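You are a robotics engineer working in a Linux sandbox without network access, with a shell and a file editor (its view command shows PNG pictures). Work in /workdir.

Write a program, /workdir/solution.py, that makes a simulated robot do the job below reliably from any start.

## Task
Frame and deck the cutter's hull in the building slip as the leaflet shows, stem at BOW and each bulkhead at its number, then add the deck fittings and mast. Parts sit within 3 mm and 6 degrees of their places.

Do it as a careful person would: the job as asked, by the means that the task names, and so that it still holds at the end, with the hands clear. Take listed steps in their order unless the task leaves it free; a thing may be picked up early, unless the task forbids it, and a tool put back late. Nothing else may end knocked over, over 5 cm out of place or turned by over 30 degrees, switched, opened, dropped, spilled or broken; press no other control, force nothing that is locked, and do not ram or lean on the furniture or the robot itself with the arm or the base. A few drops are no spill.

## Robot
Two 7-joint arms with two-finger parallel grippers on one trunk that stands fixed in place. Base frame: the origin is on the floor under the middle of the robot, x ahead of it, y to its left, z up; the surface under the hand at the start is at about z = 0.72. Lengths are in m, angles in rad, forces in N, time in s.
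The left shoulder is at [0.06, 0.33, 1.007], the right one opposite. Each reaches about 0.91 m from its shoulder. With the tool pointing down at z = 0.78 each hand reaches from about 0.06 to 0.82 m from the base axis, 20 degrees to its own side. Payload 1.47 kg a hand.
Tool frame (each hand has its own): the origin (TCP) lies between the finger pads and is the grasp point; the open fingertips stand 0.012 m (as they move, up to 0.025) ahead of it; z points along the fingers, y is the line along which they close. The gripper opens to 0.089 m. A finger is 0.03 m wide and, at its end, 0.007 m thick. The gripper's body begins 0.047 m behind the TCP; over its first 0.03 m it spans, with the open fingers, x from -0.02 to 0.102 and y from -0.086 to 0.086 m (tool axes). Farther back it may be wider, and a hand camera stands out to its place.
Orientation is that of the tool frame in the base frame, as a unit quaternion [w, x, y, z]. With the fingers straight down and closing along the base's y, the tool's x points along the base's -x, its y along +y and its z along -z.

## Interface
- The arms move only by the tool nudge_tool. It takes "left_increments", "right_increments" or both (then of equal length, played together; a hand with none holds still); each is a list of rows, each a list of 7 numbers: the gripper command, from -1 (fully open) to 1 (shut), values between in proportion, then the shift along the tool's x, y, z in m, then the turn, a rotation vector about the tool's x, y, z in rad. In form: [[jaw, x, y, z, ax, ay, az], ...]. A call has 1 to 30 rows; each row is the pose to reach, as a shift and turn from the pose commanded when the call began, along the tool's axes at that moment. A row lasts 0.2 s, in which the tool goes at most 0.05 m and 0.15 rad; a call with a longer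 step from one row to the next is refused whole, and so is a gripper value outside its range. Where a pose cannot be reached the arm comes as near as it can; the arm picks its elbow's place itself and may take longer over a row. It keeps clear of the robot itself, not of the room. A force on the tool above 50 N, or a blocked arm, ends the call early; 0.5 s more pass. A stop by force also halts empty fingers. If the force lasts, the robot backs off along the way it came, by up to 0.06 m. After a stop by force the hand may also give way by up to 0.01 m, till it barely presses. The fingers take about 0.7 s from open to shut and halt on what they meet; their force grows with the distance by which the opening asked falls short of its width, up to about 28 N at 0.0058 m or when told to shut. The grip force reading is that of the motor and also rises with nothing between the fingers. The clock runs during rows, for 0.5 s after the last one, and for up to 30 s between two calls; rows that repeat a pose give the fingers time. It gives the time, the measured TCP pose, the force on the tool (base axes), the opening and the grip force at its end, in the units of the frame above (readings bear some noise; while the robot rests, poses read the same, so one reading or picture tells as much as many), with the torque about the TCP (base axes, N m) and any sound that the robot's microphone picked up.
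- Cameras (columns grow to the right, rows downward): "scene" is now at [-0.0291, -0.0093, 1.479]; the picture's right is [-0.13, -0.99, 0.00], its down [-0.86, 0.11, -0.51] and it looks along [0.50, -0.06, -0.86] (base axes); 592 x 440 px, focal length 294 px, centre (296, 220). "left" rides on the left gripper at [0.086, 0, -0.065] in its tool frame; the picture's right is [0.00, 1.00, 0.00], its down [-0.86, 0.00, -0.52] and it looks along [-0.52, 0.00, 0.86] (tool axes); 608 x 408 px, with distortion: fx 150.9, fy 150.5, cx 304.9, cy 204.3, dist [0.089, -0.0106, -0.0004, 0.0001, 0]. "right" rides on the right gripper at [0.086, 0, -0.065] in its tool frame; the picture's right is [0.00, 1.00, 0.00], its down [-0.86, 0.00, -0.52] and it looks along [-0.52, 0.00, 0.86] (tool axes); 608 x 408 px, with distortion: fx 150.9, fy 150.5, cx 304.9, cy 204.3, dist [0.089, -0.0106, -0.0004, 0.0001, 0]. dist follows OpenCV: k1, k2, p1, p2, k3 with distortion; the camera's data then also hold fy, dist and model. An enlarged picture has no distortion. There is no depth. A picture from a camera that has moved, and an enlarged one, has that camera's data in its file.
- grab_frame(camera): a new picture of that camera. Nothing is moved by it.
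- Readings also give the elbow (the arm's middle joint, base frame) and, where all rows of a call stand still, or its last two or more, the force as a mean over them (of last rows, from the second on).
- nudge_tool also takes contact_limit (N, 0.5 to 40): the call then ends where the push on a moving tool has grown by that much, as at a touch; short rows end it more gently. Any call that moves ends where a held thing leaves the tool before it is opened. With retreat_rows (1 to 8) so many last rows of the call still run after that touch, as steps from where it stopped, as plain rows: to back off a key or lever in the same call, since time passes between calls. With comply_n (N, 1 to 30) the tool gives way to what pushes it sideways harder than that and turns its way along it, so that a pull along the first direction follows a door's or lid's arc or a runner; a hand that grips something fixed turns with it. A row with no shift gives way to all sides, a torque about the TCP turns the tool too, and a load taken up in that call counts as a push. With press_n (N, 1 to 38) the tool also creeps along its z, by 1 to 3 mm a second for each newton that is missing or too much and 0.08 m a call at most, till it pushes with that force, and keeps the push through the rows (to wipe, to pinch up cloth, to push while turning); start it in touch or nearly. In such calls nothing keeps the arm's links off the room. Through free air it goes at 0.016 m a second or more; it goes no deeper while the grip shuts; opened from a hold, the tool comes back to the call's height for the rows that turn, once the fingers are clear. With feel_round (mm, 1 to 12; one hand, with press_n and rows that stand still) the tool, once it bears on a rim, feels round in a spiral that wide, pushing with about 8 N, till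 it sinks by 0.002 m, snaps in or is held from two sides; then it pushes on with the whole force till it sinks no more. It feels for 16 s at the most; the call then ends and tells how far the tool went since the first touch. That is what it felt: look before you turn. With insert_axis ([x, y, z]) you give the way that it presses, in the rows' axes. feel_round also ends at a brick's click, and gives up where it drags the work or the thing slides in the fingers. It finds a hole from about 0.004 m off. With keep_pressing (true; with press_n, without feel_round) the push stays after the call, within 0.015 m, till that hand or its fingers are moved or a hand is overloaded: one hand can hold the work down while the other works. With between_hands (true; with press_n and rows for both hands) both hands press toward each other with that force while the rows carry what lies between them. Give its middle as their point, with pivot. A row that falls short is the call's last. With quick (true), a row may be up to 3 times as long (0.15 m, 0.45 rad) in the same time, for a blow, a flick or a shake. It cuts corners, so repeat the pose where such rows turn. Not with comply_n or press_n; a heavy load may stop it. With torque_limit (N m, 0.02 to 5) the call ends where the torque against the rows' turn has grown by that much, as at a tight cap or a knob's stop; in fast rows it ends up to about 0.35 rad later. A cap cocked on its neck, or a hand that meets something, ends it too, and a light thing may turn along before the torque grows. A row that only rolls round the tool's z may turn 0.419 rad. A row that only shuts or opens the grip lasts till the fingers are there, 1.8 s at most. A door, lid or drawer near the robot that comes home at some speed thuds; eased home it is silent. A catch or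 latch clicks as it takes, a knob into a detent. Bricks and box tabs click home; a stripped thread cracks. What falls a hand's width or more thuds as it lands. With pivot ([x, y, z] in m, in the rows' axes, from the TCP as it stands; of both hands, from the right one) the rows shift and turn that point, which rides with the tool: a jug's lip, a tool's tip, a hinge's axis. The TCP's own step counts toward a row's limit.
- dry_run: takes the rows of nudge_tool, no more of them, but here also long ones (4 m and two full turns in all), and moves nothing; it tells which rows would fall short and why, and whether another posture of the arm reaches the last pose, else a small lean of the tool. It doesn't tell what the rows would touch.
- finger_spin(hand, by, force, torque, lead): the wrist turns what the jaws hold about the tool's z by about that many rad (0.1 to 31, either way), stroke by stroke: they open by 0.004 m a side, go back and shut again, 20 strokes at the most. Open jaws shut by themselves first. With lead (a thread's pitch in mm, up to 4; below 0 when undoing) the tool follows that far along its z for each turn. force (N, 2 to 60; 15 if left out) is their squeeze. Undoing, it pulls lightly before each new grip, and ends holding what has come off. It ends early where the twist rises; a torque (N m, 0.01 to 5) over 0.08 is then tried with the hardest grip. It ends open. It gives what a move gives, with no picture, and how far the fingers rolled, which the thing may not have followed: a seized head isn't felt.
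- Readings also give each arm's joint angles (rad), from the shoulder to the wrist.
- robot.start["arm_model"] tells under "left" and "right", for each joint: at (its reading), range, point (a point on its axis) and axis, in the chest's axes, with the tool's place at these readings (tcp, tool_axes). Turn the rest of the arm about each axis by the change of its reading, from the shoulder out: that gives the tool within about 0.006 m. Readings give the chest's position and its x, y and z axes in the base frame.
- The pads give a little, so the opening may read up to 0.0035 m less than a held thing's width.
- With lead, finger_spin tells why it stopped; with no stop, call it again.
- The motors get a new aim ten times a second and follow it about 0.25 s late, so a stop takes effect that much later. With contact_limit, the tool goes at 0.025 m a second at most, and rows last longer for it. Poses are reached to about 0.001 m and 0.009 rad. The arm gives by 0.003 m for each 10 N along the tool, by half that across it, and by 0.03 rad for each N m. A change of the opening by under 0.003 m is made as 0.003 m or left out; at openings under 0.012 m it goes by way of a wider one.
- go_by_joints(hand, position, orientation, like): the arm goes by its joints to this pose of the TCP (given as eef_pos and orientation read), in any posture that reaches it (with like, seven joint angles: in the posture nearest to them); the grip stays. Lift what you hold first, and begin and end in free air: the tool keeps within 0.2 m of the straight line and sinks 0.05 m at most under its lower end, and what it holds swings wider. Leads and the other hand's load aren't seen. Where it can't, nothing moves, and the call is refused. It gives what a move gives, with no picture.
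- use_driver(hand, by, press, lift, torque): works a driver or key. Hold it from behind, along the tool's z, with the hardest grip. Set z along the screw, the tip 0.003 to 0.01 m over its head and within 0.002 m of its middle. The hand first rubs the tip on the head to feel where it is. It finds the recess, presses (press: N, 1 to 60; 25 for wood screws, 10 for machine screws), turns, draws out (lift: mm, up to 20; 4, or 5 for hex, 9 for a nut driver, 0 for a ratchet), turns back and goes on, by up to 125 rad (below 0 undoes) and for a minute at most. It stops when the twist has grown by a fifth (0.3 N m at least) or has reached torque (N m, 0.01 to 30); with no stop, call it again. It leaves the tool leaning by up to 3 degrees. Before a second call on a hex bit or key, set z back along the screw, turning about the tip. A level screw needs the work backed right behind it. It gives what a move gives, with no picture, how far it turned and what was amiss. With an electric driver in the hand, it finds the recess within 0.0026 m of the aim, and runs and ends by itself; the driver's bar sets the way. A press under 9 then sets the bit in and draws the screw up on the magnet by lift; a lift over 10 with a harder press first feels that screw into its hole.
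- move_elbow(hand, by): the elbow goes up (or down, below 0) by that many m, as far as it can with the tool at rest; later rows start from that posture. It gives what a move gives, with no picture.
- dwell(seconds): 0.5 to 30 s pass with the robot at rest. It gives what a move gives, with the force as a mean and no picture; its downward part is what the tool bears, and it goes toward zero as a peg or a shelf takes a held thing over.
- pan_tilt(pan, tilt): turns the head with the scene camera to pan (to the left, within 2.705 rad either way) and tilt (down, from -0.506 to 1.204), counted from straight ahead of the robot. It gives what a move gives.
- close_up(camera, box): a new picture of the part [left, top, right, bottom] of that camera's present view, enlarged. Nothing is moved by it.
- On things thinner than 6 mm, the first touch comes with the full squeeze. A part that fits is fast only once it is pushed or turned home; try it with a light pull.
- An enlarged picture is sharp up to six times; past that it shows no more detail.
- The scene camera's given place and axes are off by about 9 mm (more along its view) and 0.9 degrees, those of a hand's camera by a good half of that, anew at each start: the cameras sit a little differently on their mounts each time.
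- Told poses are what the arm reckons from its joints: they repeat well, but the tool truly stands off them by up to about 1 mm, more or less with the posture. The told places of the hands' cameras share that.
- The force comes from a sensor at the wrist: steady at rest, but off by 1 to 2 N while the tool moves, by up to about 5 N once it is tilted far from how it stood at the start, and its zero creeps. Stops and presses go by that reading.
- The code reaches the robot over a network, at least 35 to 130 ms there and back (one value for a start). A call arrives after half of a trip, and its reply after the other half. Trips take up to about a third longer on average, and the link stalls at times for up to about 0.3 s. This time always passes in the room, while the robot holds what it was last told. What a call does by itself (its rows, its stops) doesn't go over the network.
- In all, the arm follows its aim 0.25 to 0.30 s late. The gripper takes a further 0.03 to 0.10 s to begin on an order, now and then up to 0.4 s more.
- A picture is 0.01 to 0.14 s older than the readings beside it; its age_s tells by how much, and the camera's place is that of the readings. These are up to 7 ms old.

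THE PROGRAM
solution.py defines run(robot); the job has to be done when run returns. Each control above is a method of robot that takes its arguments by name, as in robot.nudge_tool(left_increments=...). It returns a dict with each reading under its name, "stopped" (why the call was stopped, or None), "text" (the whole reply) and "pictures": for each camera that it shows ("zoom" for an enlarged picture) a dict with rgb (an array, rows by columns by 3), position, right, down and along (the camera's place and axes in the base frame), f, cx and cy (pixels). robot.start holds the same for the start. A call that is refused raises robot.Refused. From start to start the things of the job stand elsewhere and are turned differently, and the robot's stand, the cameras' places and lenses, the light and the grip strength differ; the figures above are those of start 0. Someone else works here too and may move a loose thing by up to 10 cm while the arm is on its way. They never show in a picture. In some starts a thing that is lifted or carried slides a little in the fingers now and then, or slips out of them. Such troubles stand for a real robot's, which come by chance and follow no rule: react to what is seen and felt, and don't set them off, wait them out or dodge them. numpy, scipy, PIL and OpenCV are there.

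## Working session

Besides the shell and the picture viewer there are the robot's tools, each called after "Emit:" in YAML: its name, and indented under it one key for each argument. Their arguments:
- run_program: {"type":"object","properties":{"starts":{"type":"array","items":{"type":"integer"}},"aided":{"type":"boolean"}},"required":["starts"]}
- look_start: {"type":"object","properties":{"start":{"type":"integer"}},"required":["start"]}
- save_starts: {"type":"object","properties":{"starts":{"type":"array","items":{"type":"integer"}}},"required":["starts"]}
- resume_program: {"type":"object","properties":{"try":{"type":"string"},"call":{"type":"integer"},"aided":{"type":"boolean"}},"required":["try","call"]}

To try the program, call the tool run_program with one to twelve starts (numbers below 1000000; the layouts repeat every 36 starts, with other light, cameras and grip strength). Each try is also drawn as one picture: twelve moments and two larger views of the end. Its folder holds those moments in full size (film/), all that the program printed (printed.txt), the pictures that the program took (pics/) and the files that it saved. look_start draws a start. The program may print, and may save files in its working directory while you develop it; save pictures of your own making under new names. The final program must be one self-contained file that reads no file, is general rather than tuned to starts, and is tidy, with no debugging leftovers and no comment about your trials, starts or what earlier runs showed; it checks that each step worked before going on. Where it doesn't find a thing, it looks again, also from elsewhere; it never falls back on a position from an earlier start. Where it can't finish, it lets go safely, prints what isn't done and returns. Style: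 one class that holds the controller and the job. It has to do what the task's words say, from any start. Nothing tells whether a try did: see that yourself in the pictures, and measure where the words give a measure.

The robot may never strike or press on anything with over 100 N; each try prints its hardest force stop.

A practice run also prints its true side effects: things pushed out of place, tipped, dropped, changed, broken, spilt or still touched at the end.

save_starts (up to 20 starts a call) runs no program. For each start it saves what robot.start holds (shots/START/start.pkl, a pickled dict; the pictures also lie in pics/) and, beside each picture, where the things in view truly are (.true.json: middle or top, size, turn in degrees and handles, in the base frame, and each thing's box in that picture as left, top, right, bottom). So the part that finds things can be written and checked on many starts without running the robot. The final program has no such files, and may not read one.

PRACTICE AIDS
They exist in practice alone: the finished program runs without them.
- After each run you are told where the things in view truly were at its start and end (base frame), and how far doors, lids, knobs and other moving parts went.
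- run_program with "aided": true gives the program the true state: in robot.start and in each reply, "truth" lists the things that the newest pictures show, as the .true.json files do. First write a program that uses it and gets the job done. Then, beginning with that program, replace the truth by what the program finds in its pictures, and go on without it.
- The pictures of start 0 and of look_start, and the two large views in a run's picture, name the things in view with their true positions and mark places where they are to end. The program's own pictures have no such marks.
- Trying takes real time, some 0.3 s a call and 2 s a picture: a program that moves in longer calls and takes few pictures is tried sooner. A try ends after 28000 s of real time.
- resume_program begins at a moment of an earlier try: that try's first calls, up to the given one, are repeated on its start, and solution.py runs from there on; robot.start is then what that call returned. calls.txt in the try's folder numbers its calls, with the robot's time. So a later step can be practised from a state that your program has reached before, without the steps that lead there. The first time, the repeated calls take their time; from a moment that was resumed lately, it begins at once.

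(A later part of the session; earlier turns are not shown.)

View /workdir/pics/m0.png

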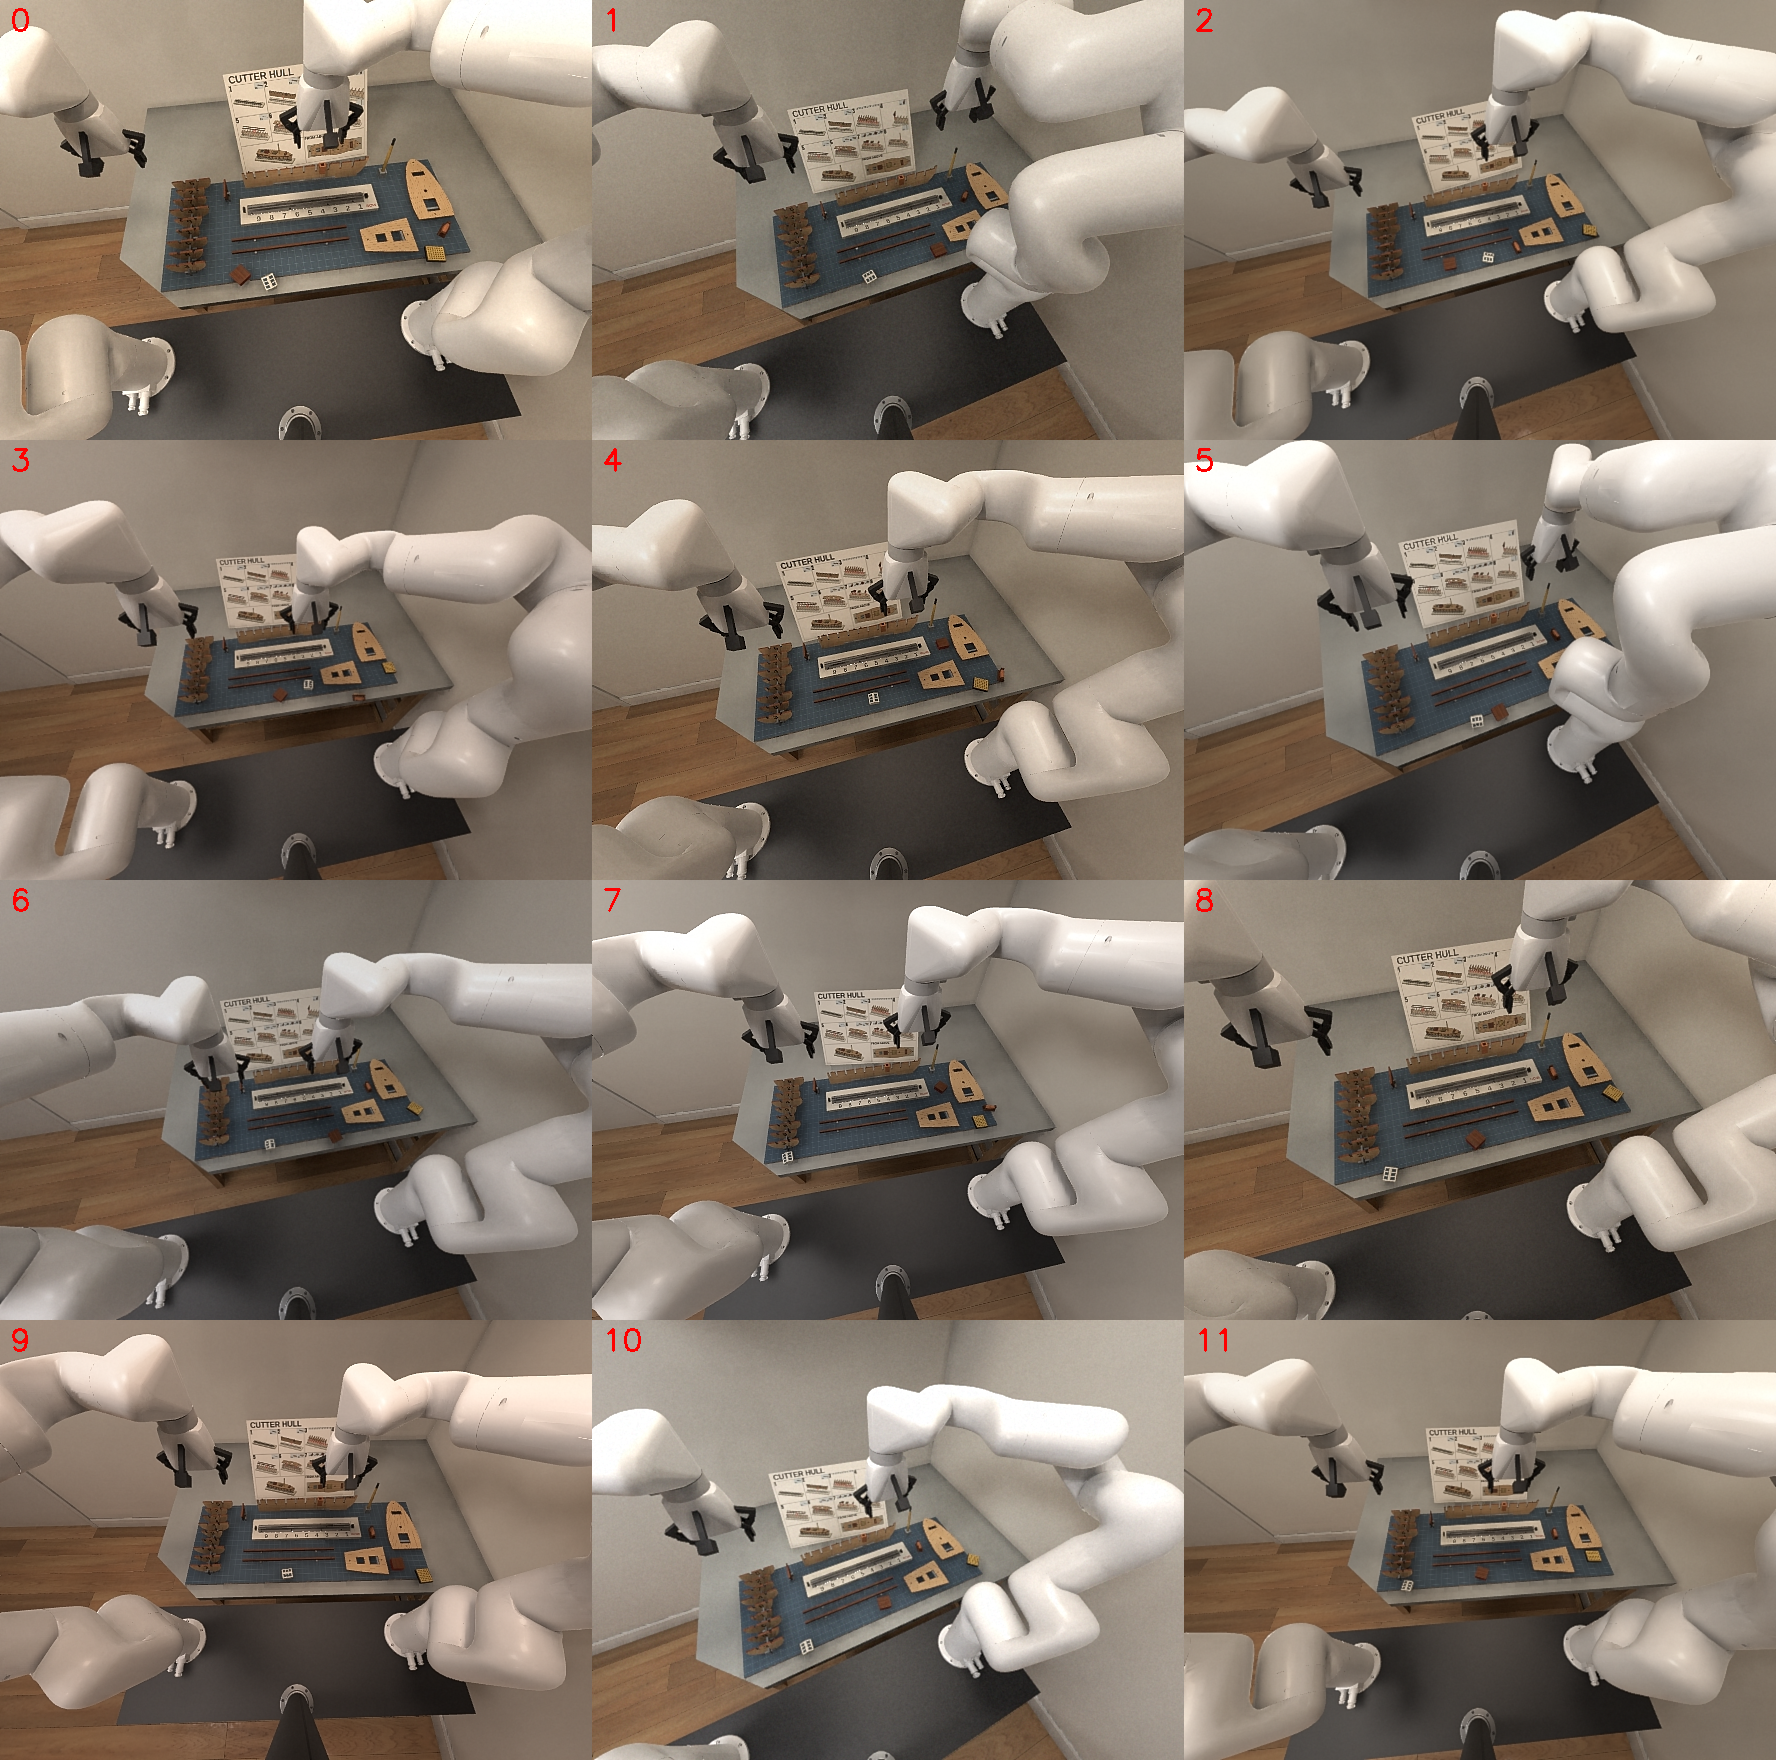

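```bash
cd /workdir; mkdir -p dev; cat > dev/base.py <<'E'
import numpy as np, cv2, pickle, time
from scipy.spatial.transform import Rotation as Rot

def q2R(q): return Rot.from_quat([q[1],q[2],q[3],q[0]]).as_matrix()
def R2q(R):
    q=Rot.from_matrix(R).as_quat(); return [q[3],q[0],q[1],q[2]]
DOWN=np.diag([-1.,1,-1])
def Rz(a): return Rot.from_rotvec([0,0,a]).as_matrix()
def Ry(a): return Rot.from_rotvec([0,a,0]).as_matrix()
def Rx(a): return Rot.from_rotvec([a,0,0]).as_matrix()
class B:
    def __init__(s,robot):
        s.r=robot; s.last=robot.start
        s.p={h:np.array(robot.start[h+'_eef_pos']) for h in('left','right')}
        s.R={h:q2R(robot.start[h+'_orientation']) for h in('left','right')}
        s.jaw={h:-1 for h in('left','right')}
    def move(s,h,p,R=None,jaw=None,step=0.04,**k):
        p=np.array(p,float); R=s.R[h] if R is None else R
        if jaw is not None: s.jaw[h]=jaw
        d=s.R[h].T@(p-s.p[h]); w=Rot.from_matrix(s.R[h].T@R).as_rotvec()
        n=int(max(1,np.ceil(np.linalg.norm(d)/step),np.ceil(np.linalg.norm(w)/0.13)))
        rows=[[s.jaw[h],*(d*i/n),*(w*i/n)] for i in range(1,n+1)]
        rows=[[float(x) for x in r] for r in rows]
        s.last=s.r.nudge_tool(**{h+'_increments':rows},**k)
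        s.p[h]=p; s.R[h]=R
        e=np.array(s.last[h+'_eef_pos'])-p
        print('move',h,p.round(4),'err',e.round(4),s.last['stopped'],s.last[h+'_joint angles'])
        if np.linalg.norm(e)>0.003:
            print(s.last['text'])
            s.p[h]=np.array(s.last[h+'_eef_pos']); s.R[h]=q2R(s.last[h+'_orientation'])
        return s.last
    def save(s,name,pic):
        pickle.dump(pic,open(name+'.pkl','wb'))
        cv2.imwrite(name+'.png',pic['rgb'][...,::-1])
E
cat dev/base.py > solution.py; cat >> solution.py <<'E'
def run(robot):
    b=B(robot)
    r=b.move('right',[0.40,-0.45,1.05])
    print(r.keys(), r['pictures'].keys()); print(r['text'])
    r=robot.grab_frame(camera='scene'); print(r['text']); print(r.keys())
    b.save('scene',r['pictures']['scene'])
    r=robot.close_up(camera='scene',box=[215,55,375,185]); print(r['text']); print({k:v for k,v in r['pictures']['zoom'].items() if k!='rgb'},r['pictures']['zoom']['rgb'].shape)
    b.save('leaf',r['pictures']['zoom'])
    for i,(x,y) in enumerate([(220,60),(295,58),(222,115),(295,112)]):
        r=robot.close_up(camera='scene',box=[x,y,x+85,y+64]); b.save(f'leaf{i}',r['pictures']['zoom'])
    for i,(x,y) in enumerate([(150,165),(150,220),(225,155),(300,150),(380,130),(360,200),(220,215)]):
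        r=robot.close_up(camera='scene',box=[x,y,x+100,y+75]); b.save(f'part{i}',r['pictures']['zoom'])
    R=Ry(-0.5)@DOWN
    r=b.move('right',[0.50,-0.10,1.0],R)
    r=robot.grab_frame(camera='right'); b.save('h0',r['pictures']['right'])
    r=robot.close_up(camera='right',box=[220,80,390,240]); b.save('h0z',r['pictures']['zoom']); print({k:v for k,v in r['pictures']['zoom'].items() if k!='rgb'},r['pictures']['zoom']['rgb'].shape)
E
```

```text
(no output)
```

Emit:
run_program:
  starts: [0]
  aided: true

```text
start 0: the program ran to its end; ended at 7 s after 17 calls; force stops 0; side effects: none; picture: runs/004_start0/film.png
truly, at the start (base frame, m): false keel middle [0.548, -0.105, 0.77], turned -90.0 degrees; bulkhead middle [0.388, 0.245, 0.756], turned 0.0 degrees; bulkhead middle [0.524, 0.245, 0.756], turned 0.0 degrees; bulkhead middle [0.286, 0.245, 0.756], turned 0.0 degrees; bulkhead middle [0.456, 0.245, 0.756], turned 0.0 degrees; bulkhead middle [0.558, 0.245, 0.756], turned 0.0 degrees; bulkhead middle [0.354, 0.245, 0.756], turned 0.0 degrees; bulkhead middle [0.49, 0.245, 0.756], turned 0.0 degrees; bulkhead middle [0.32, 0.245, 0.756], turned 0.0 degrees; bulkhead middle [0.422, 0.245, 0.756], turned 0.0 degrees; transom middle [0.515, 0.143, 0.756], turned -90.0 degrees; deck stringer middle [0.358, -0.032, 0.742], turned -90.0 degrees; deck stringer middle [0.32, -0.032, 0.742], turned -90.0 degrees; aft deck middle [0.307, -0.303, 0.743], turned -90.0 degrees; fore deck middle [0.462, -0.462, 0.743], turned 0.0 degrees; skylight middle [0.227, 0.038, 0.736], turned 18.0 degrees
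truly, at the end (base frame, m): false keel middle [0.548, -0.105, 0.77], turned -90.0 degrees; bulkhead middle [0.388, 0.245, 0.756], turned 0.0 degrees; bulkhead middle [0.524, 0.245, 0.756], turned 0.0 degrees; bulkhead middle [0.286, 0.245, 0.756], turned 0.0 degrees; bulkhead middle [0.456, 0.245, 0.756], turned 0.0 degrees; bulkhead middle [0.558, 0.245, 0.756], turned 0.0 degrees; bulkhead middle [0.354, 0.245, 0.756], turned 0.0 degrees; bulkhead middle [0.49, 0.245, 0.756], turned 0.0 degrees; bulkhead middle [0.32, 0.245, 0.756], turned 0.0 degrees; bulkhead middle [0.422, 0.245, 0.756], turned 0.0 degrees; transom middle [0.515, 0.143, 0.756], turned -90.0 degrees; deck stringer middle [0.358, -0.032, 0.742], turned -90.0 degrees; deck stringer middle [0.32, -0.032, 0.742], turned -90.0 degrees; aft deck middle [0.307, -0.303, 0.743], turned -90.0 degrees; fore deck middle [0.462, -0.462, 0.743], turned 0.0 degrees; skylight middle [0.227, 0.038, 0.736], turned 18.0 degrees
move right [ 0.4  -0.45  1.05] err [ 0.0001 -0.0007  0.0007] None [0.71, -0.641, -0.789, 2.173, -0.438, 1.461, -3.063]
dict_keys(['stopped', 'text', 'time', 'left_eef_pos', 'left_orientation', 'left_contact_force', 'left_wrist_torque', 'left_gripper_width', 'left_finger_force', 'left_joint angles', 'left_elbow', 'right_eef_pos', 'right_orientation', 'right_contact_force', 'right_wrist_torque', 'right_gripper_width', 'right_finger_force', 'right_joint angles', 'right_elbow', "right joints allow a turn about the tool's z of", 'chest position', 'chest axes', 'head pan, tilt', 'truth', 'pictures']) dict_keys([])
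time: 2.4
left_eef_pos: [0.4745, 0.3397, 0.9731]
left_orientation: [0.0, 0.0, 1.0, 0.0]
left_contact_force: [-0.2, 0.0, 0.0]
left_wrist_torque: [0.02, -0.03, -0.01]
left_gripper_width: 0.0887
left_finger_force: 0.1
left_joint angles: [1.265, -0.497, -1.127, 2.197, -0.478, 1.213, -2.773]
left_elbow: [0.0691, 0.459, 1.275]
right_eef_pos: [0.4001, -0.4507, 1.0507]
right_orientation: [0.002, -0.001, 1.0, 0.002]
right_contact_force: [0.1, 0.1, -0.1]
right_wrist_torque: [-0.02, 0.03, 0.0]
right_gripper_width: 0.0887
right_finger_force: 0.1
right_joint angles: [0.71, -0.641, -0.789, 2.173, -0.438, 1.461, -3.063]
right_elbow: [-0.0258, -0.453, 1.264]
right joints allow a turn about the tool's z of: [6.283, -0.873]
chest position: [0.0001, 0.0002, 1.0068]
chest axes: [[1.0, 0.0, 0.0], [0.0, 1.0, 0.0], [0.0, 0.0, 1.0]]
head pan, tilt: [-0.127, 1.04]
taken
dict_keys(['stopped', 'text', 'taken', 'truth', 'pictures'])
3.38 times; it has an f, cx and cy of its own
{'position': array([-0.0291, -0.0094,  1.479 ]), 'right': array([-0.1266, -0.9919,  0.    ]), 'down': array([-0.8557,  0.1093, -0.5058]), 'along': array([ 0.5017, -0.064 , -0.8627]), 'f': 996.3, 'cx': 299.4, 'cy': 558.5, 'age_s': 0.015} (440, 592, 3)
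move right [ 0.5 -0.1  1. ] err [ 0.0009 -0.0016  0.0014] None [0.946, -0.213, -0.375, 2.302, -0.55, 0.674, -2.21]
{'position': array([ 0.3938, -0.1022,  1.0172]), 'right': array([1.0e-04, 1.0e+00, 3.9e-03]), 'down': array([ 0.5055, -0.0034,  0.8628]), 'along': array([ 0.8629,  0.002 , -0.5055]), 'f': 401.0, 'cx': 303.7, 'cy': 314.9, 'age_s': 0.027} (410, 608, 3)
```

```bash
cd /workdir; ls -R runs/004_start0 | head -80; cat runs/004_start0/calls.txt; cd runs/004_start0; python3 -c "
import cv2,numpy as np,glob
d=glob.glob('**/leaf0.png',recursive=True)[0][:-9]
L=[cv2.imread(f'{d}leaf{i}.png') for i in range(4)]
print([l.shape for l in L])
cv2.imwrite('../../pics/a.png',np.vstack([np.hstack(L[:2]),np.hstack(L[2:])]))
L=[cv2.imread(f'{d}part{i}.png') for i in range(7)]
cv2.imwrite('../../pics/b.png',np.vstack([np.hstack(L[:3]),np.hstack(L[3:6])]))
"
```

```text
runs/004_start0:
calls.txt
film
film.png
h0.pkl
h0.png
h0z.pkl
h0z.png
leaf.pkl
leaf.png
leaf0.pkl
leaf0.png
leaf1.pkl
leaf1.png
leaf2.pkl
leaf2.png
leaf3.pkl
leaf3.png
part0.pkl
part0.png
part1.pkl
part1.png
part2.pkl
part2.png
part3.pkl
part3.png
part4.pkl
part4.png
part5.pkl
part5.png
part6.pkl
part6.png
pics
printed.txt
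scene.pkl
scene.png
solution.py

runs/004_start0/film:
00_0s.png
01_0s.png
02_0s.png
03_2s.png
04_2s.png
05_2s.png
06_2s.png
07_2s.png
08_2s.png
09_7s.png
10_7s.png
11_7s.png

runs/004_start0/pics:
000_left.json
000_left.png
000_right.json
000_right.png
000_scene.json
000_scene.png
002_scene.json
002_scene.png
003_zoom.json
003_zoom.png
004_zoom.json
004_zoom.png
005_zoom.json
005_zoom.png
006_zoom.json
006_zoom.png
007_zoom.json
007_zoom.png
008_zoom.json
008_zoom.png
009_zoom.json
009_zoom.png
010_zoom.json
010_zoom.png
011_zoom.json
011_zoom.png
012_zoom.json
1 2.4 s nudge_tool
2 2.5 s grab_frame
3 2.6 s close_up
4 2.6 s close_up
5 2.7 s close_up
6 2.8 s close_up
7 2.9 s close_up
8 3.0 s close_up
9 3.0 s close_up
10 3.1 s close_up
11 3.2 s close_up
12 3.3 s close_up
13 3.3 s close_up
14 3.4 s close_up
15 6.8 s nudge_tool
16 6.9 s grab_frame
17 7.0 s close_up
[(440, 592, 3), (440, 592, 3), (440, 592, 3), (440, 592, 3)]
```

View /workdir/pics/a.png

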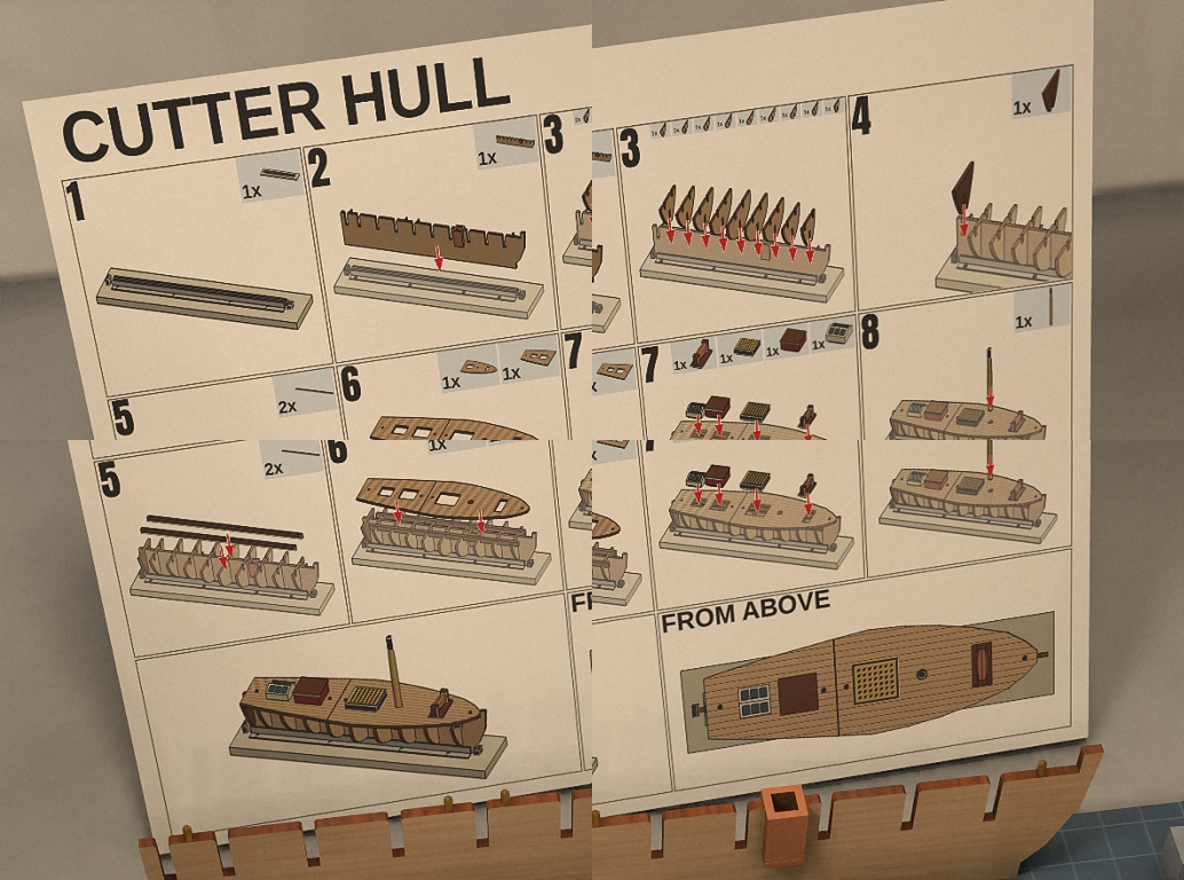

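View /workdir/pics/b.png

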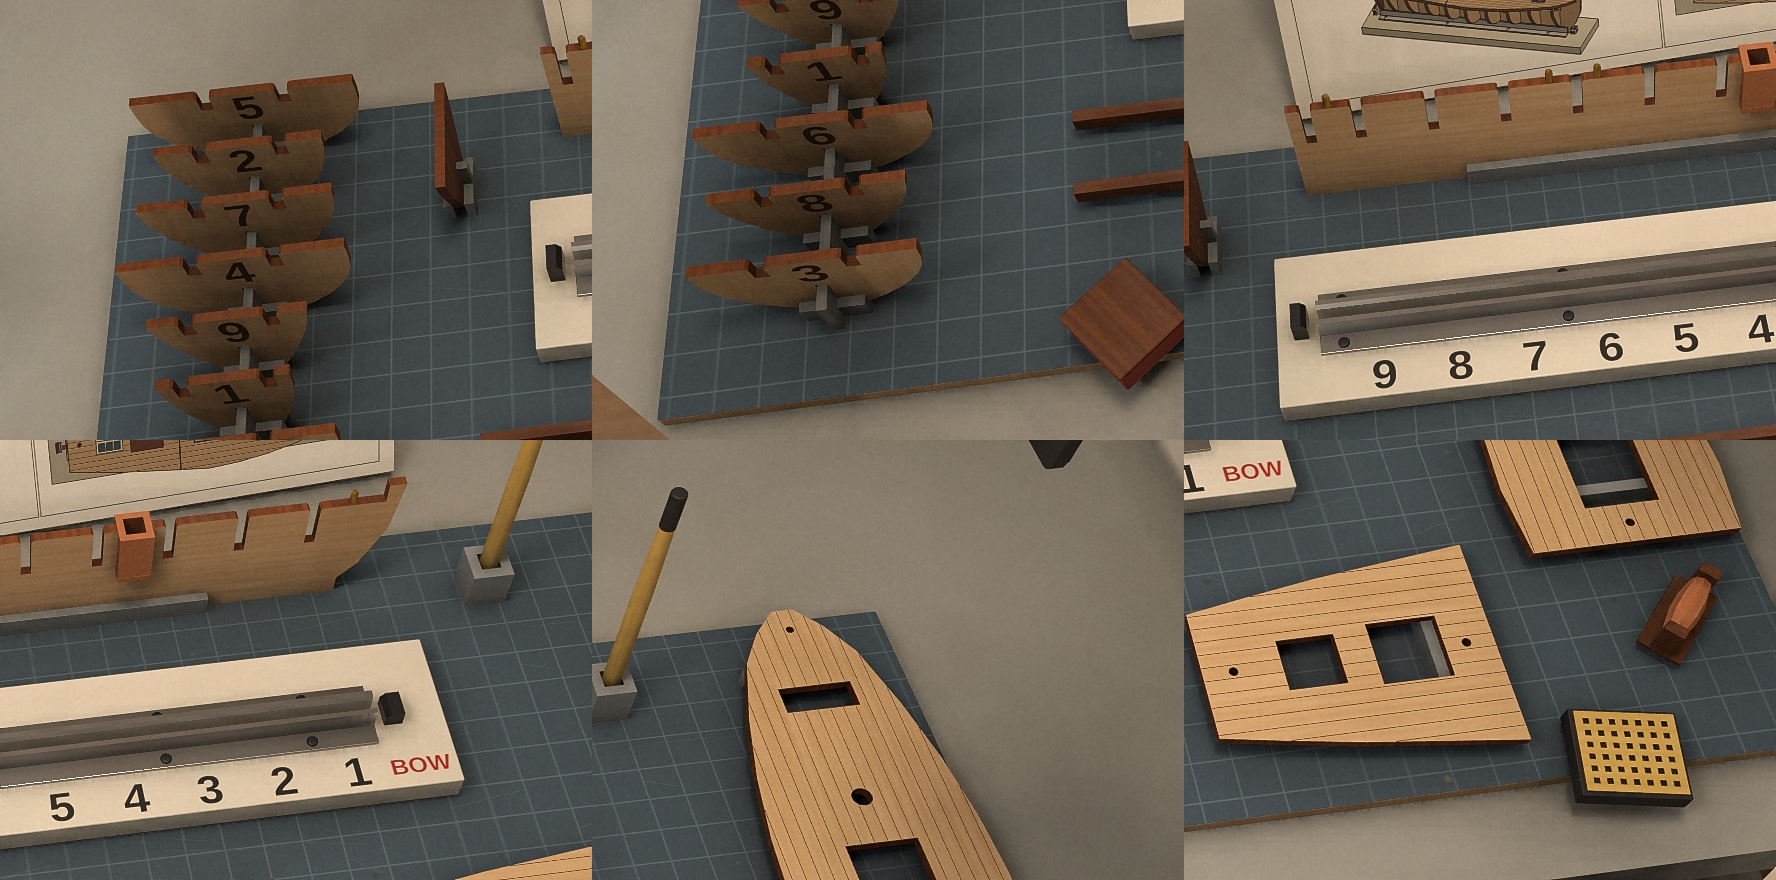

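View /workdir/runs/004_start0/film.png

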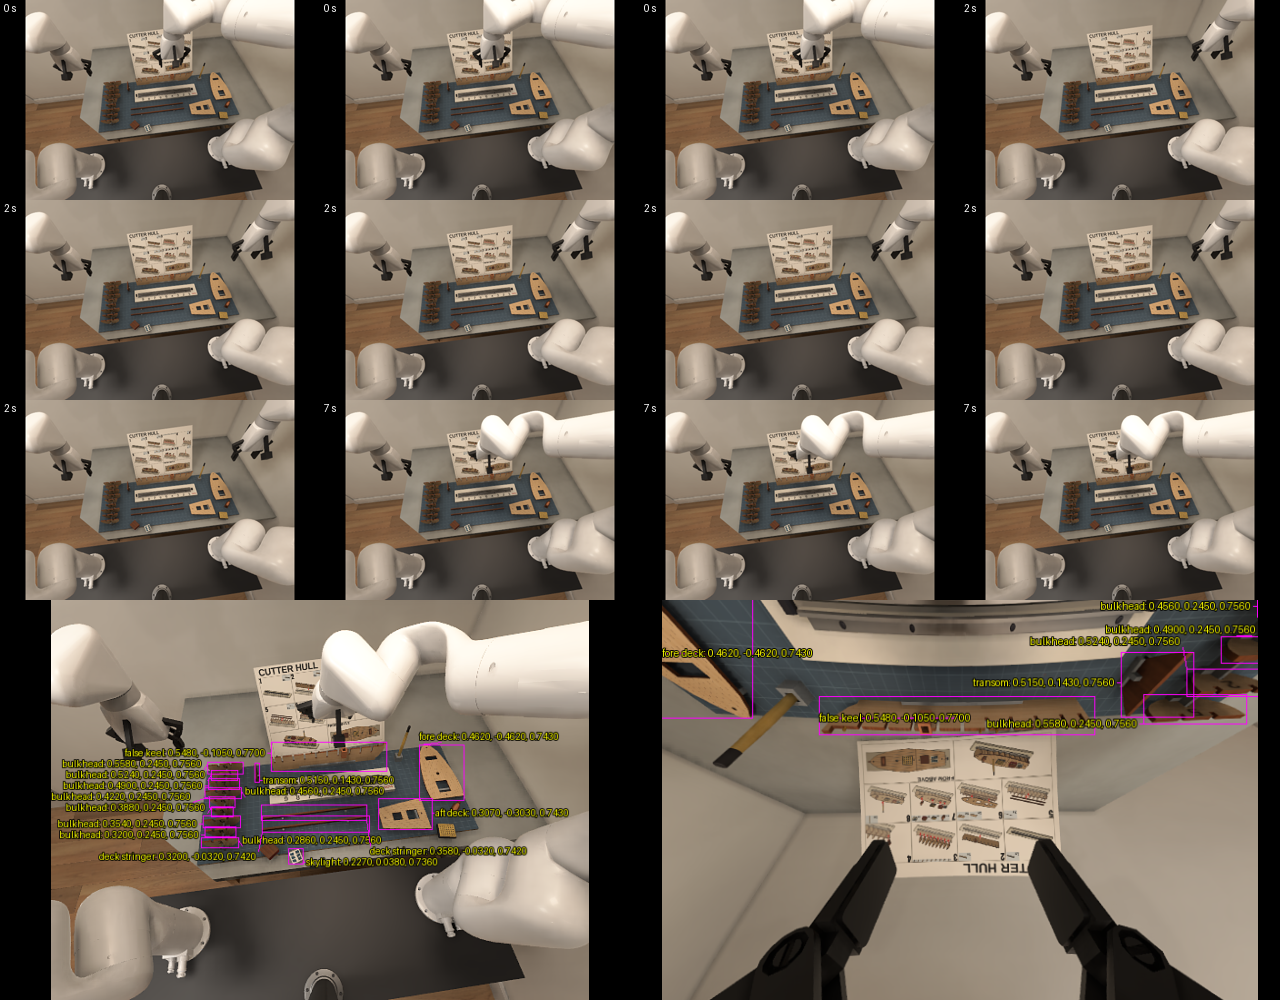

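```bash
cd /workdir; cat > dev/geo.py <<'E'
import numpy as np, pickle, cv2
def load(f): return pickle.load(open(f,'rb'))
def ray(p,u,v):
    d=p['along']+p['right']*(u-p['cx'])/p['f']+p['down']*(v-p['cy'])/p.get('fy',p['f']); return d/np.linalg.norm(d)
def onplane(p,u,v,val,ax=2):
    d=ray(p,u,v); return p['position']+d*(val-p['position'][ax])/d[ax]
E
python3 -c "
import sys; sys.path.insert(0,'dev')
from geo import *
p=load('runs/004_start0/scene.pkl')
for n,u,v,z in [('leaf bl',242,176,.72),('leaf br',368,160,.72),('mat',162,292,.729),('mat',470,250,.729),('mat',170,180,.729),('mat',428,158,.729),('mast',384,172,.745),('slip',240,199,.74),('slip',379,204,.74),('slip',241,223,.74),('slip',372,184,.74)]: print(n,onplane(p,u,v,z).round(3))
print(onplane(p,224,73,0.05,1),onplane(p,393,139,-0.345,1))
"

```

```text
leaf bl [0.6   0.089 0.72 ]
leaf br [ 0.615 -0.338  0.72 ]
mat [0.237 0.306 0.729]
mat [ 0.25  -0.534  0.729]
mat [0.606 0.317 0.729]
mat [ 0.591 -0.537  0.729]
mast [ 0.538 -0.365  0.745]
slip [0.496 0.095 0.74 ]
slip [ 0.424 -0.319  0.74 ]
slip [0.411 0.095 0.74 ]
slip [ 0.5   -0.317  0.74 ]
[0.43101856 0.05       1.18653083] [ 0.52532634 -0.345       0.90211058]
```

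View /workdir/runs/004_start0/h0z.png

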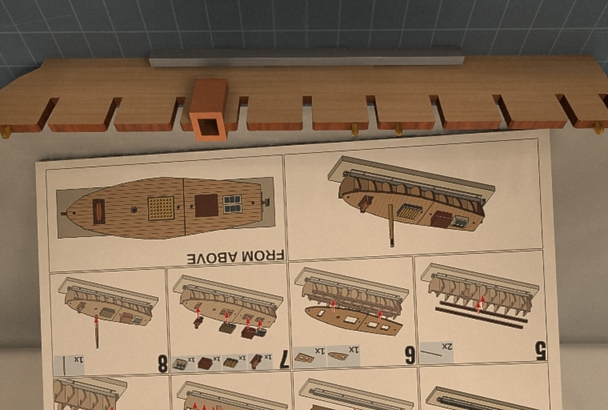

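```bash
cd /workdir; cat >> dev/base.py <<'E'
    def zoom(s,h,target,size,name):
        R=q2R(s.last[h+'_orientation']); p=np.array(s.last[h+'_eef_pos'])
        c=p+R@np.array([0.086,0,-0.065]); Rc=R@np.array([[0,1,0],[-.8564,0,-.5163],[-.5163,0,.8564]]).T
        X=Rc.T@(np.array(target)-c)
        hw=size/2/np.linalg.norm(X)
        pts=[]
        for a,b in[(-1,0),(1,0),(0,-.67),(0,.67)]:
            x=X[0]/X[2]+a*hw; y=X[1]/X[2]+b*hw; r2=x*x+y*y; k=1+0.089*r2-0.0106*r2*r2
            pts.append([304.9+150.9*x*k,204.3+150.5*y*k])
        pts=np.array(pts); box=[int(max(0,pts[:,0].min())),int(max(0,pts[:,1].min())),int(min(607,pts[:,0].max())),int(min(407,pts[:,1].max()))]
        r=s.r.close_up(camera=h,box=box); pic=r['pictures']['zoom']
        pic['tcp']=p; pic['R']=R; pic['hand']=h; pic['q']=s.last[h+'_joint angles']; pic['truth']=r.get('truth')
        s.save(name,pic); return pic
    def look(s,h,target,dist,yaw,tilt,aim=0.3):
        """tilt: sight line from vertical, toward heading yaw; aim: sight line angle from the tool's z"""
        R=Rz(yaw)@Ry(-(tilt-aim))@DOWN
        d=Rz(yaw)@np.array([np.sin(tilt),0,-np.cos(tilt)])
        cam=np.array(target)-dist*d
        p=cam-R@np.array([0.086,0,-0.065])
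        return s.move(h,p,R)
E
cat dev/base.py > solution.py; cat >> solution.py <<'E'
def run(robot):
    b=B(robot); t0=time.time()
    import json; json.dump(robot.start['truth'],open('truth.json','w'))
    h='right'
    def L(name,t,dist,yaw,tilt,size,aim=0.3,more=()):
        b.look(h,t,dist,yaw,tilt,aim); b.zoom(h,t,size,name)
        for i,(t2,sz) in enumerate(more): b.zoom(h,t2,sz,name+'_%d'%i)
        print(name,time.time()-t0)
    for i,y in enumerate([0.04,-0.06,-0.16,-0.26]):
        L('keel%d'%i,[0.548,y,0.775],0.2,0,0.9,0.15,aim=0.75)
    for i,y in enumerate([-0.26,-0.16,-0.06,0.04]):
        L('keeltop%d'%i,[0.548,y,0.8],0.17,0,0.1,0.13,aim=0.1)
    for i,y in enumerate([0.04,-0.11,-0.26]):
        L('slip%d'%i,[0.455,y,0.745],0.2,0,0.1,0.16,aim=0.1)
    L('slipend0',[0.455,-0.27,0.75],0.2,0,0.7,0.11,aim=0.6)
    L('slipend1',[0.455,0.06,0.75],0.2,0,0.7,0.11,aim=0.6)
    L('slipend2',[0.455,0.06,0.75],0.2,1.57,0.6,0.11,aim=0.6)
    L('str0',[0.34,0.07,0.745],0.2,0,0.3,0.16,aim=0.3)
    L('str1',[0.34,-0.13,0.745],0.2,0,0.3,0.16,aim=0.3)
    L('sky0',[0.227,0.038,0.735],0.16,0.0,0.0,0.08,aim=0.0)
    L('sky1',[0.227,0.038,0.735],0.16,1.2,0.7,0.08,aim=0.6)
    L('aft0',[0.307,-0.303,0.745],0.22,0,0.0,0.19,aim=0.0)
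    L('aft1',[0.307,-0.303,0.745],0.2,1.0,0.8,0.19,aim=0.6)
    L('fore0',[0.42,-0.462,0.745],0.22,0,0.0,0.2,aim=0.0)
    b.move(h,[0.45,-0.48,0.95])
    L('fore1',[0.52,-0.462,0.745],0.25,0,0.0,0.2,aim=0.0)
    L('mast0',[0.54,-0.365,0.8],0.25,0,0.8,0.26,aim=0.7)
    L('mast1',[0.54,-0.365,0.8],0.25,0.9,0.8,0.26,aim=0.7)
    b.move(h,[0.40,-0.45,1.0],DOWN)
    h='left'
    L('bulk0',[0.286,0.245,0.76],0.2,0,0.9,0.14,aim=0.7)
    L('bulk1',[0.32,0.245,0.77],0.2,0,0.0,0.16,aim=0.0)
    L('bulk2',[0.42,0.245,0.77],0.2,0,0.0,0.16,aim=0.0)
    L('bulk3',[0.52,0.245,0.77],0.2,0,0.0,0.16,aim=0.0)
    L('bulk4',[0.33,0.245,0.76],0.2,-1.4,0.8,0.16,aim=0.6)
    L('tran0',[0.515,0.143,0.76],0.2,-1.57,0.7,0.11,aim=0.6)
    L('tran1',[0.515,0.143,0.76],0.2,0,0.5,0.11,aim=0.5)
E
```

```text
(no output)
```

Emit:
run_program:
  starts: [0]
  aided: true

```text
start 0: the program ran to its end; ended at 62 s after 64 calls; force stops 0; side effects: none; picture: runs/005_start0/film.png
truly, at the start (base frame, m): false keel middle [0.548, -0.105, 0.77], turned -90.0 degrees; bulkhead middle [0.388, 0.245, 0.756], turned 0.0 degrees; bulkhead middle [0.524, 0.245, 0.756], turned 0.0 degrees; bulkhead middle [0.286, 0.245, 0.756], turned 0.0 degrees; bulkhead middle [0.456, 0.245, 0.756], turned 0.0 degrees; bulkhead middle [0.558, 0.245, 0.756], turned 0.0 degrees; bulkhead middle [0.354, 0.245, 0.756], turned 0.0 degrees; bulkhead middle [0.49, 0.245, 0.756], turned 0.0 degrees; bulkhead middle [0.32, 0.245, 0.756], turned 0.0 degrees; bulkhead middle [0.422, 0.245, 0.756], turned 0.0 degrees; transom middle [0.515, 0.143, 0.756], turned -90.0 degrees; deck stringer middle [0.358, -0.032, 0.742], turned -90.0 degrees; deck stringer middle [0.32, -0.032, 0.742], turned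 -90.0 degrees; aft deck middle [0.307, -0.303, 0.743], turned -90.0 degrees; fore deck middle [0.462, -0.462, 0.743], turned 0.0 degrees; skylight middle [0.227, 0.038, 0.736], turned 18.0 degrees
truly, at the end (base frame, m): false keel middle [0.548, -0.105, 0.77], turned -90.0 degrees; bulkhead middle [0.388, 0.245, 0.756], turned 0.0 degrees; bulkhead middle [0.524, 0.245, 0.756], turned 0.0 degrees; bulkhead middle [0.286, 0.245, 0.756], turned 0.0 degrees; bulkhead middle [0.456, 0.245, 0.756], turned 0.0 degrees; bulkhead middle [0.558, 0.245, 0.756], turned 0.0 degrees; bulkhead middle [0.354, 0.245, 0.756], turned 0.0 degrees; bulkhead middle [0.49, 0.245, 0.756], turned 0.0 degrees; bulkhead middle [0.32, 0.245, 0.756], turned 0.0 degrees; bulkhead middle [0.422, 0.245, 0.756], turned 0.0 degrees; transom middle [0.515, 0.143, 0.756], turned -90.0 degrees; deck stringer middle [0.358, -0.032, 0.742], turned -90.0 degrees; deck stringer middle [0.32, -0.032, 0.742], turned -90.0 degrees; aft deck middle [0.307, -0.303, 0.743], turned -90.0 degrees; fore deck middle [0.462, -0.462, 0.743], turned 0.0 degrees; skylight middle [0.227, 0.038, 0.736], turned 18.0 degrees
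 -1.379, 1.784, -2.264]
bulk3 43.119812965393066
move left [0.3221 0.2906 0.8527] err [ 0.0759 -0.0114  0.0139] None [1.744, -2.019, -1.143, 2.559, -1.459, 2.026, -3.056]
time: 59.2
left_eef_pos: [0.398, 0.2792, 0.8666]
left_orientation: [0.056, 0.485, 0.871, -0.049]
left_contact_force: [0.3, 0.3, -0.5]
left_wrist_torque: [-0.06, 0.05, 0.01]
left_gripper_width: 0.0887
left_finger_force: 0.0
left_joint angles: [1.744, -2.019, -1.143, 2.559, -1.459, 2.026, -3.056]
left_elbow: [0.154, 0.5909, 0.8997]
left hand out of reach, approached as far as the arm can: row 9 (row 9: joint 2, 7 at its end (1 is at the shoulder); short by 0.024 m and 0.122 rad)
right_eef_pos: [0.3996, -0.449, 1.001]
right_orientation: [0.0, -0.003, 1.0, -0.005]
right_contact_force: [0.1, -0.1, -0.2]
right_wrist_torque: [0.02, 0.01, 0.0]
right_gripper_width: 0.0887
right_finger_force: 0.0
right_joint angles: [-1.567, 1.614, 2.292, 2.189, -1.148, 2.176, -2.414]
right_elbow: [0.0999, -0.624, 1.0292]
left joints allow a turn about the tool's z of: [0.0, -6.109]
chest position: [0.0001, 0.0002, 1.0068]
chest axes: [[1.0, 0.0, 0.0], [0.0, 1.0, 0.0], [0.0, 0.0, 1.0]]
head pan, tilt: [-0.127, 1.04]
bulk4 44.93914723396301
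move left [0.515  0.1798 0.8569] err [-0.1151  0.0951  0.0097] None [1.761, -2.011, -1.145, 2.548, -1.461, 2.021, -3.056]
time: 60.1
left_eef_pos: [0.3999, 0.2749, 0.8666]
left_orientation: [0.055, 0.489, 0.869, -0.049]
left_contact_force: [-0.1, 0.3, -0.1]
left_wrist_torque: [-0.04, -0.01, 0.0]
left_gripper_width: 0.0887
left_finger_force: 0.0
left_joint angles: [1.761, -2.011, -1.145, 2.548, -1.461, 2.021, -3.056]
left_elbow: [0.1589, 0.5901, 0.902]
left hand out of reach, approached as far as the arm can: row 1 (row 1: joint 2, 7 at its end (1 is at the shoulder); short by 0.027 m and 0.105 rad)
right_eef_pos: [0.3996, -0.4491, 1.001]
right_orientation: [0.0, -0.003, 1.0, -0.005]
right_contact_force: [0.1, -0.1, -0.1]
right_wrist_torque: [0.02, 0.02, 0.0]
right_gripper_width: 0.0887
right_finger_force: 0.0
right_joint angles: [-1.567, 1.614, 2.292, 2.189, -1.148, 2.176, -2.414]
right_elbow: [0.0999, -0.624, 1.0292]
left joints allow a turn about the tool's z of: [0.0, -6.109]
chest position: [0.0001, 0.0002, 1.0068]
chest axes: [[1.0, 0.0, 0.0], [0.0, 1.0, 0.0], [0.0, 0.0, 1.0]]
head pan, tilt: [-0.127, 1.04]
tran0 45.89377975463867
move left [0.5051 0.143  0.8705] err [ 0.0001  0.0001 -0.    ] None [2.344, -1.524, -1.314, 2.014, -1.415, 1.784, -1.906]
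tran1 47.55394124984741
```

```bash
cd /workdir; cat > dev/mont.py <<'E'
import sys,cv2,numpy as np
out,cols,d=sys.argv[1],int(sys.argv[2]),sys.argv[3]
L=[]
for n in sys.argv[4:]:
    rot=n.startswith('r:'); n=n[2:] if rot else n
    im=cv2.imread(f'{d}/{n}.png' if not n.endswith('.png') else f'{d}/{n}')
    if rot: im=im[::-1,::-1].copy()
    c=np.zeros((410,608,3),np.uint8); s=min(410/im.shape[0],608/im.shape[1],1)
    if s<1: im=cv2.resize(im,None,fx=s,fy=s,interpolation=cv2.INTER_AREA)
    c[:im.shape[0],:im.shape[1]]=im[:410,:608]
    cv2.putText(c,n[-24:],(4,16),0,.55,(0,255,255),1); L.append(c)
while len(L)%cols: L.append(np.zeros_like(L[0]))
cv2.imwrite(f'/workdir/pics/{out}.png',np.vstack([np.hstack(L[i:i+cols]) for i in range(0,len(L),cols)]))
E
grep ^move runs/005_start0/printed.txt; d=runs/005_start0; python3 dev/mont.py a 2 $d keel0 keel1 keel2 keel3 keeltop0 keeltop1 keeltop2 keeltop3; python3 dev/mont.py b 2 $d slip0 slip1 slip2 slipend0 slipend1 slipend2 str0 str1
```

```text
move right [0.4861 0.04   0.8479] err [ 0.0001 -0.0002 -0.    ] None [0.841, 0.384, -0.106, 1.932, -0.089, 0.723, -2.328]
move right [ 0.4861 -0.06    0.8479] err [-0.0005 -0.0005  0.0008] None [0.716, 0.201, -0.131, 2.201, -0.093, 0.62, -2.478]
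move right [ 0.4861 -0.16    0.8479] err [-0.0001 -0.0001  0.0003] None [0.583, 0.066, -0.188, 2.382, -0.08, 0.559, -2.677]
move right [ 0.4861 -0.26    0.8479] err [0.     0.0001 0.0006] None [0.454, -0.021, -0.284, 2.487, -0.058, 0.531, -2.922]
move right [ 0.617  -0.26    0.9042] err [0.0003 0.0007 0.0006] None [0.264, 0.363, -0.157, 1.756, 0.065, 1.026, -3.056]
move right [ 0.617  -0.16    0.9042] err [ 0.0002 -0.0012  0.0001] None [0.37, 0.429, -0.091, 1.656, 0.042, 1.058, -2.873]
move right [ 0.617  -0.06    0.9042] err [-0.     -0.0006  0.0004] None [0.475, 0.559, -0.031, 1.454, 0.017, 1.129, -2.7]
move right [0.617  0.04   0.9042] err [0.0005 0.     0.0001] None [0.604, 0.777, -0.03, 1.096, 0.021, 1.267, -2.564]
move right [0.521 0.04  0.879] err [ 0.0004 -0.0004  0.0011] None [0.674, 0.485, 0.003, 1.642, -0.003, 1.014, -2.463]
move right [ 0.521 -0.11   0.879] err [ 0.0008 -0.0002  0.001 ] None [0.531, 0.234, -0.091, 2.012, 0.028, 0.894, -2.717]
move right [ 0.521 -0.26   0.879] err [ 0.0003 -0.0001  0.0009] None [0.337, 0.099, -0.19, 2.189, 0.026, 0.852, -3.011]
move right [ 0.4182 -0.27    0.8469] err [-0.0003  0.0004  0.0003] None [0.332, -0.216, -0.164, 2.679, -0.103, 0.581, -2.887]
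move right [0.4182 0.06   0.8469] err [ 0.0014 -0.0003  0.0004] None [0.726, 0.309, 0.129, 2.032, -0.171, 0.745, -2.168]
move right [0.455  0.0331 0.8501] err [-0.0036  0.0026 -0.0007] None [-0.312, 1.573, 1.794, 1.836, -1.524, 1.782, -3.054]
move right [0.3669 0.07   0.8711] err [ 0.0014 -0.0007  0.0007] None [-0.23, 1.506, 1.813, 1.932, -1.421, 1.772, -1.421]
move right [ 0.3669 -0.13    0.8711] err [ 0.0013 -0.0011  0.0008] None [-0.892, 1.66, 1.934, 2.419, -1.353, 1.873, -1.6]
move right [0.313 0.038 0.83 ] err [ 0.0014 -0.0009  0.0006] None [-0.344, 1.578, 1.763, 2.182, -1.463, 1.735, -1.299]
move right [0.223  0.0277 0.8013] err [ 0.0009 -0.0012  0.0015] None [-0.4, 1.653, 1.702, 2.482, -1.593, 1.651, -2.269]
move right [ 0.393 -0.303  0.9  ] err [ 0.002  -0.001   0.0016] None [-1.396, 1.696, 2.054, 2.464, -1.258, 1.972, -2.042]
move right [ 0.282  -0.3419  0.8377] err [0.0228 0.0076 0.0134] None [-1.988, 2.056, 1.932, 2.896, -1.335, 1.963, -3.068]
move right [ 0.506 -0.462  0.9  ] err [ 0.     -0.0013  0.0013] None [-1.524, 1.459, 1.88, 2.047, -1.328, 1.794, -2.566]
move right [ 0.45 -0.48  0.95] err [-0.0006 -0.0003  0.0013] None [-1.682, 1.449, 2.035, 2.143, -1.211, 1.881, -2.592]
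move right [ 0.606 -0.462  0.93 ] err [-0.0002 -0.0011  0.0012] None [-1.199, 1.354, 1.817, 1.611, -1.344, 1.806, -2.672]
move right [ 0.4527 -0.365   0.9181] err [-0.0004 -0.0002 -0.0001] None [-1.58, 1.471, 1.991, 2.367, -1.272, 1.721, -2.3]
move right [ 0.4857 -0.4334  0.9181] err [-0.0087  0.0176  0.0004] None [-1.422, 1.862, 2.138, 2.217, -1.484, 2.093, -3.061]
move right [ 0.4  -0.45  1.  ] err [-0.0008  0.0008  0.0011] None [-1.569, 1.616, 2.292, 2.19, -1.148, 2.176, -2.41]
move left [0.2265 0.245  0.8377] err [0.005  0.0013 0.0032] None [1.449, -2.019, -1.087, 3.168, -1.292, 1.979, -1.759]
move left [0.406 0.245 0.905] err [ 0.0014  0.0012 -0.0003] None [1.876, -1.518, -1.147, 2.405, -1.208, 1.813, -1.946]
move left [0.506 0.245 0.905] err [ 0.0012  0.0014 -0.0011] None [2.066, -1.459, -1.25, 2.079, -1.309, 1.796, -2.091]
move left [0.606 0.245 0.905] err [ 0.0012  0.0012 -0.001 ] None [2.297, -1.412, -1.339, 1.684, -1.379, 1.784, -2.264]
move left [0.3221 0.2906 0.8527] err [ 0.0759 -0.0114  0.0139] None [1.744, -2.019, -1.143, 2.559, -1.459, 2.026, -3.056]
move left [0.515  0.1798 0.8569] err [-0.1151  0.0951  0.0097] None [1.761, -2.011, -1.145, 2.548, -1.461, 2.021, -3.056]
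move left [0.5051 0.143  0.8705] err [ 0.0001  0.0001 -0.    ] None [2.344, -1.524, -1.314, 2.014, -1.415, 1.784, -1.906]
```

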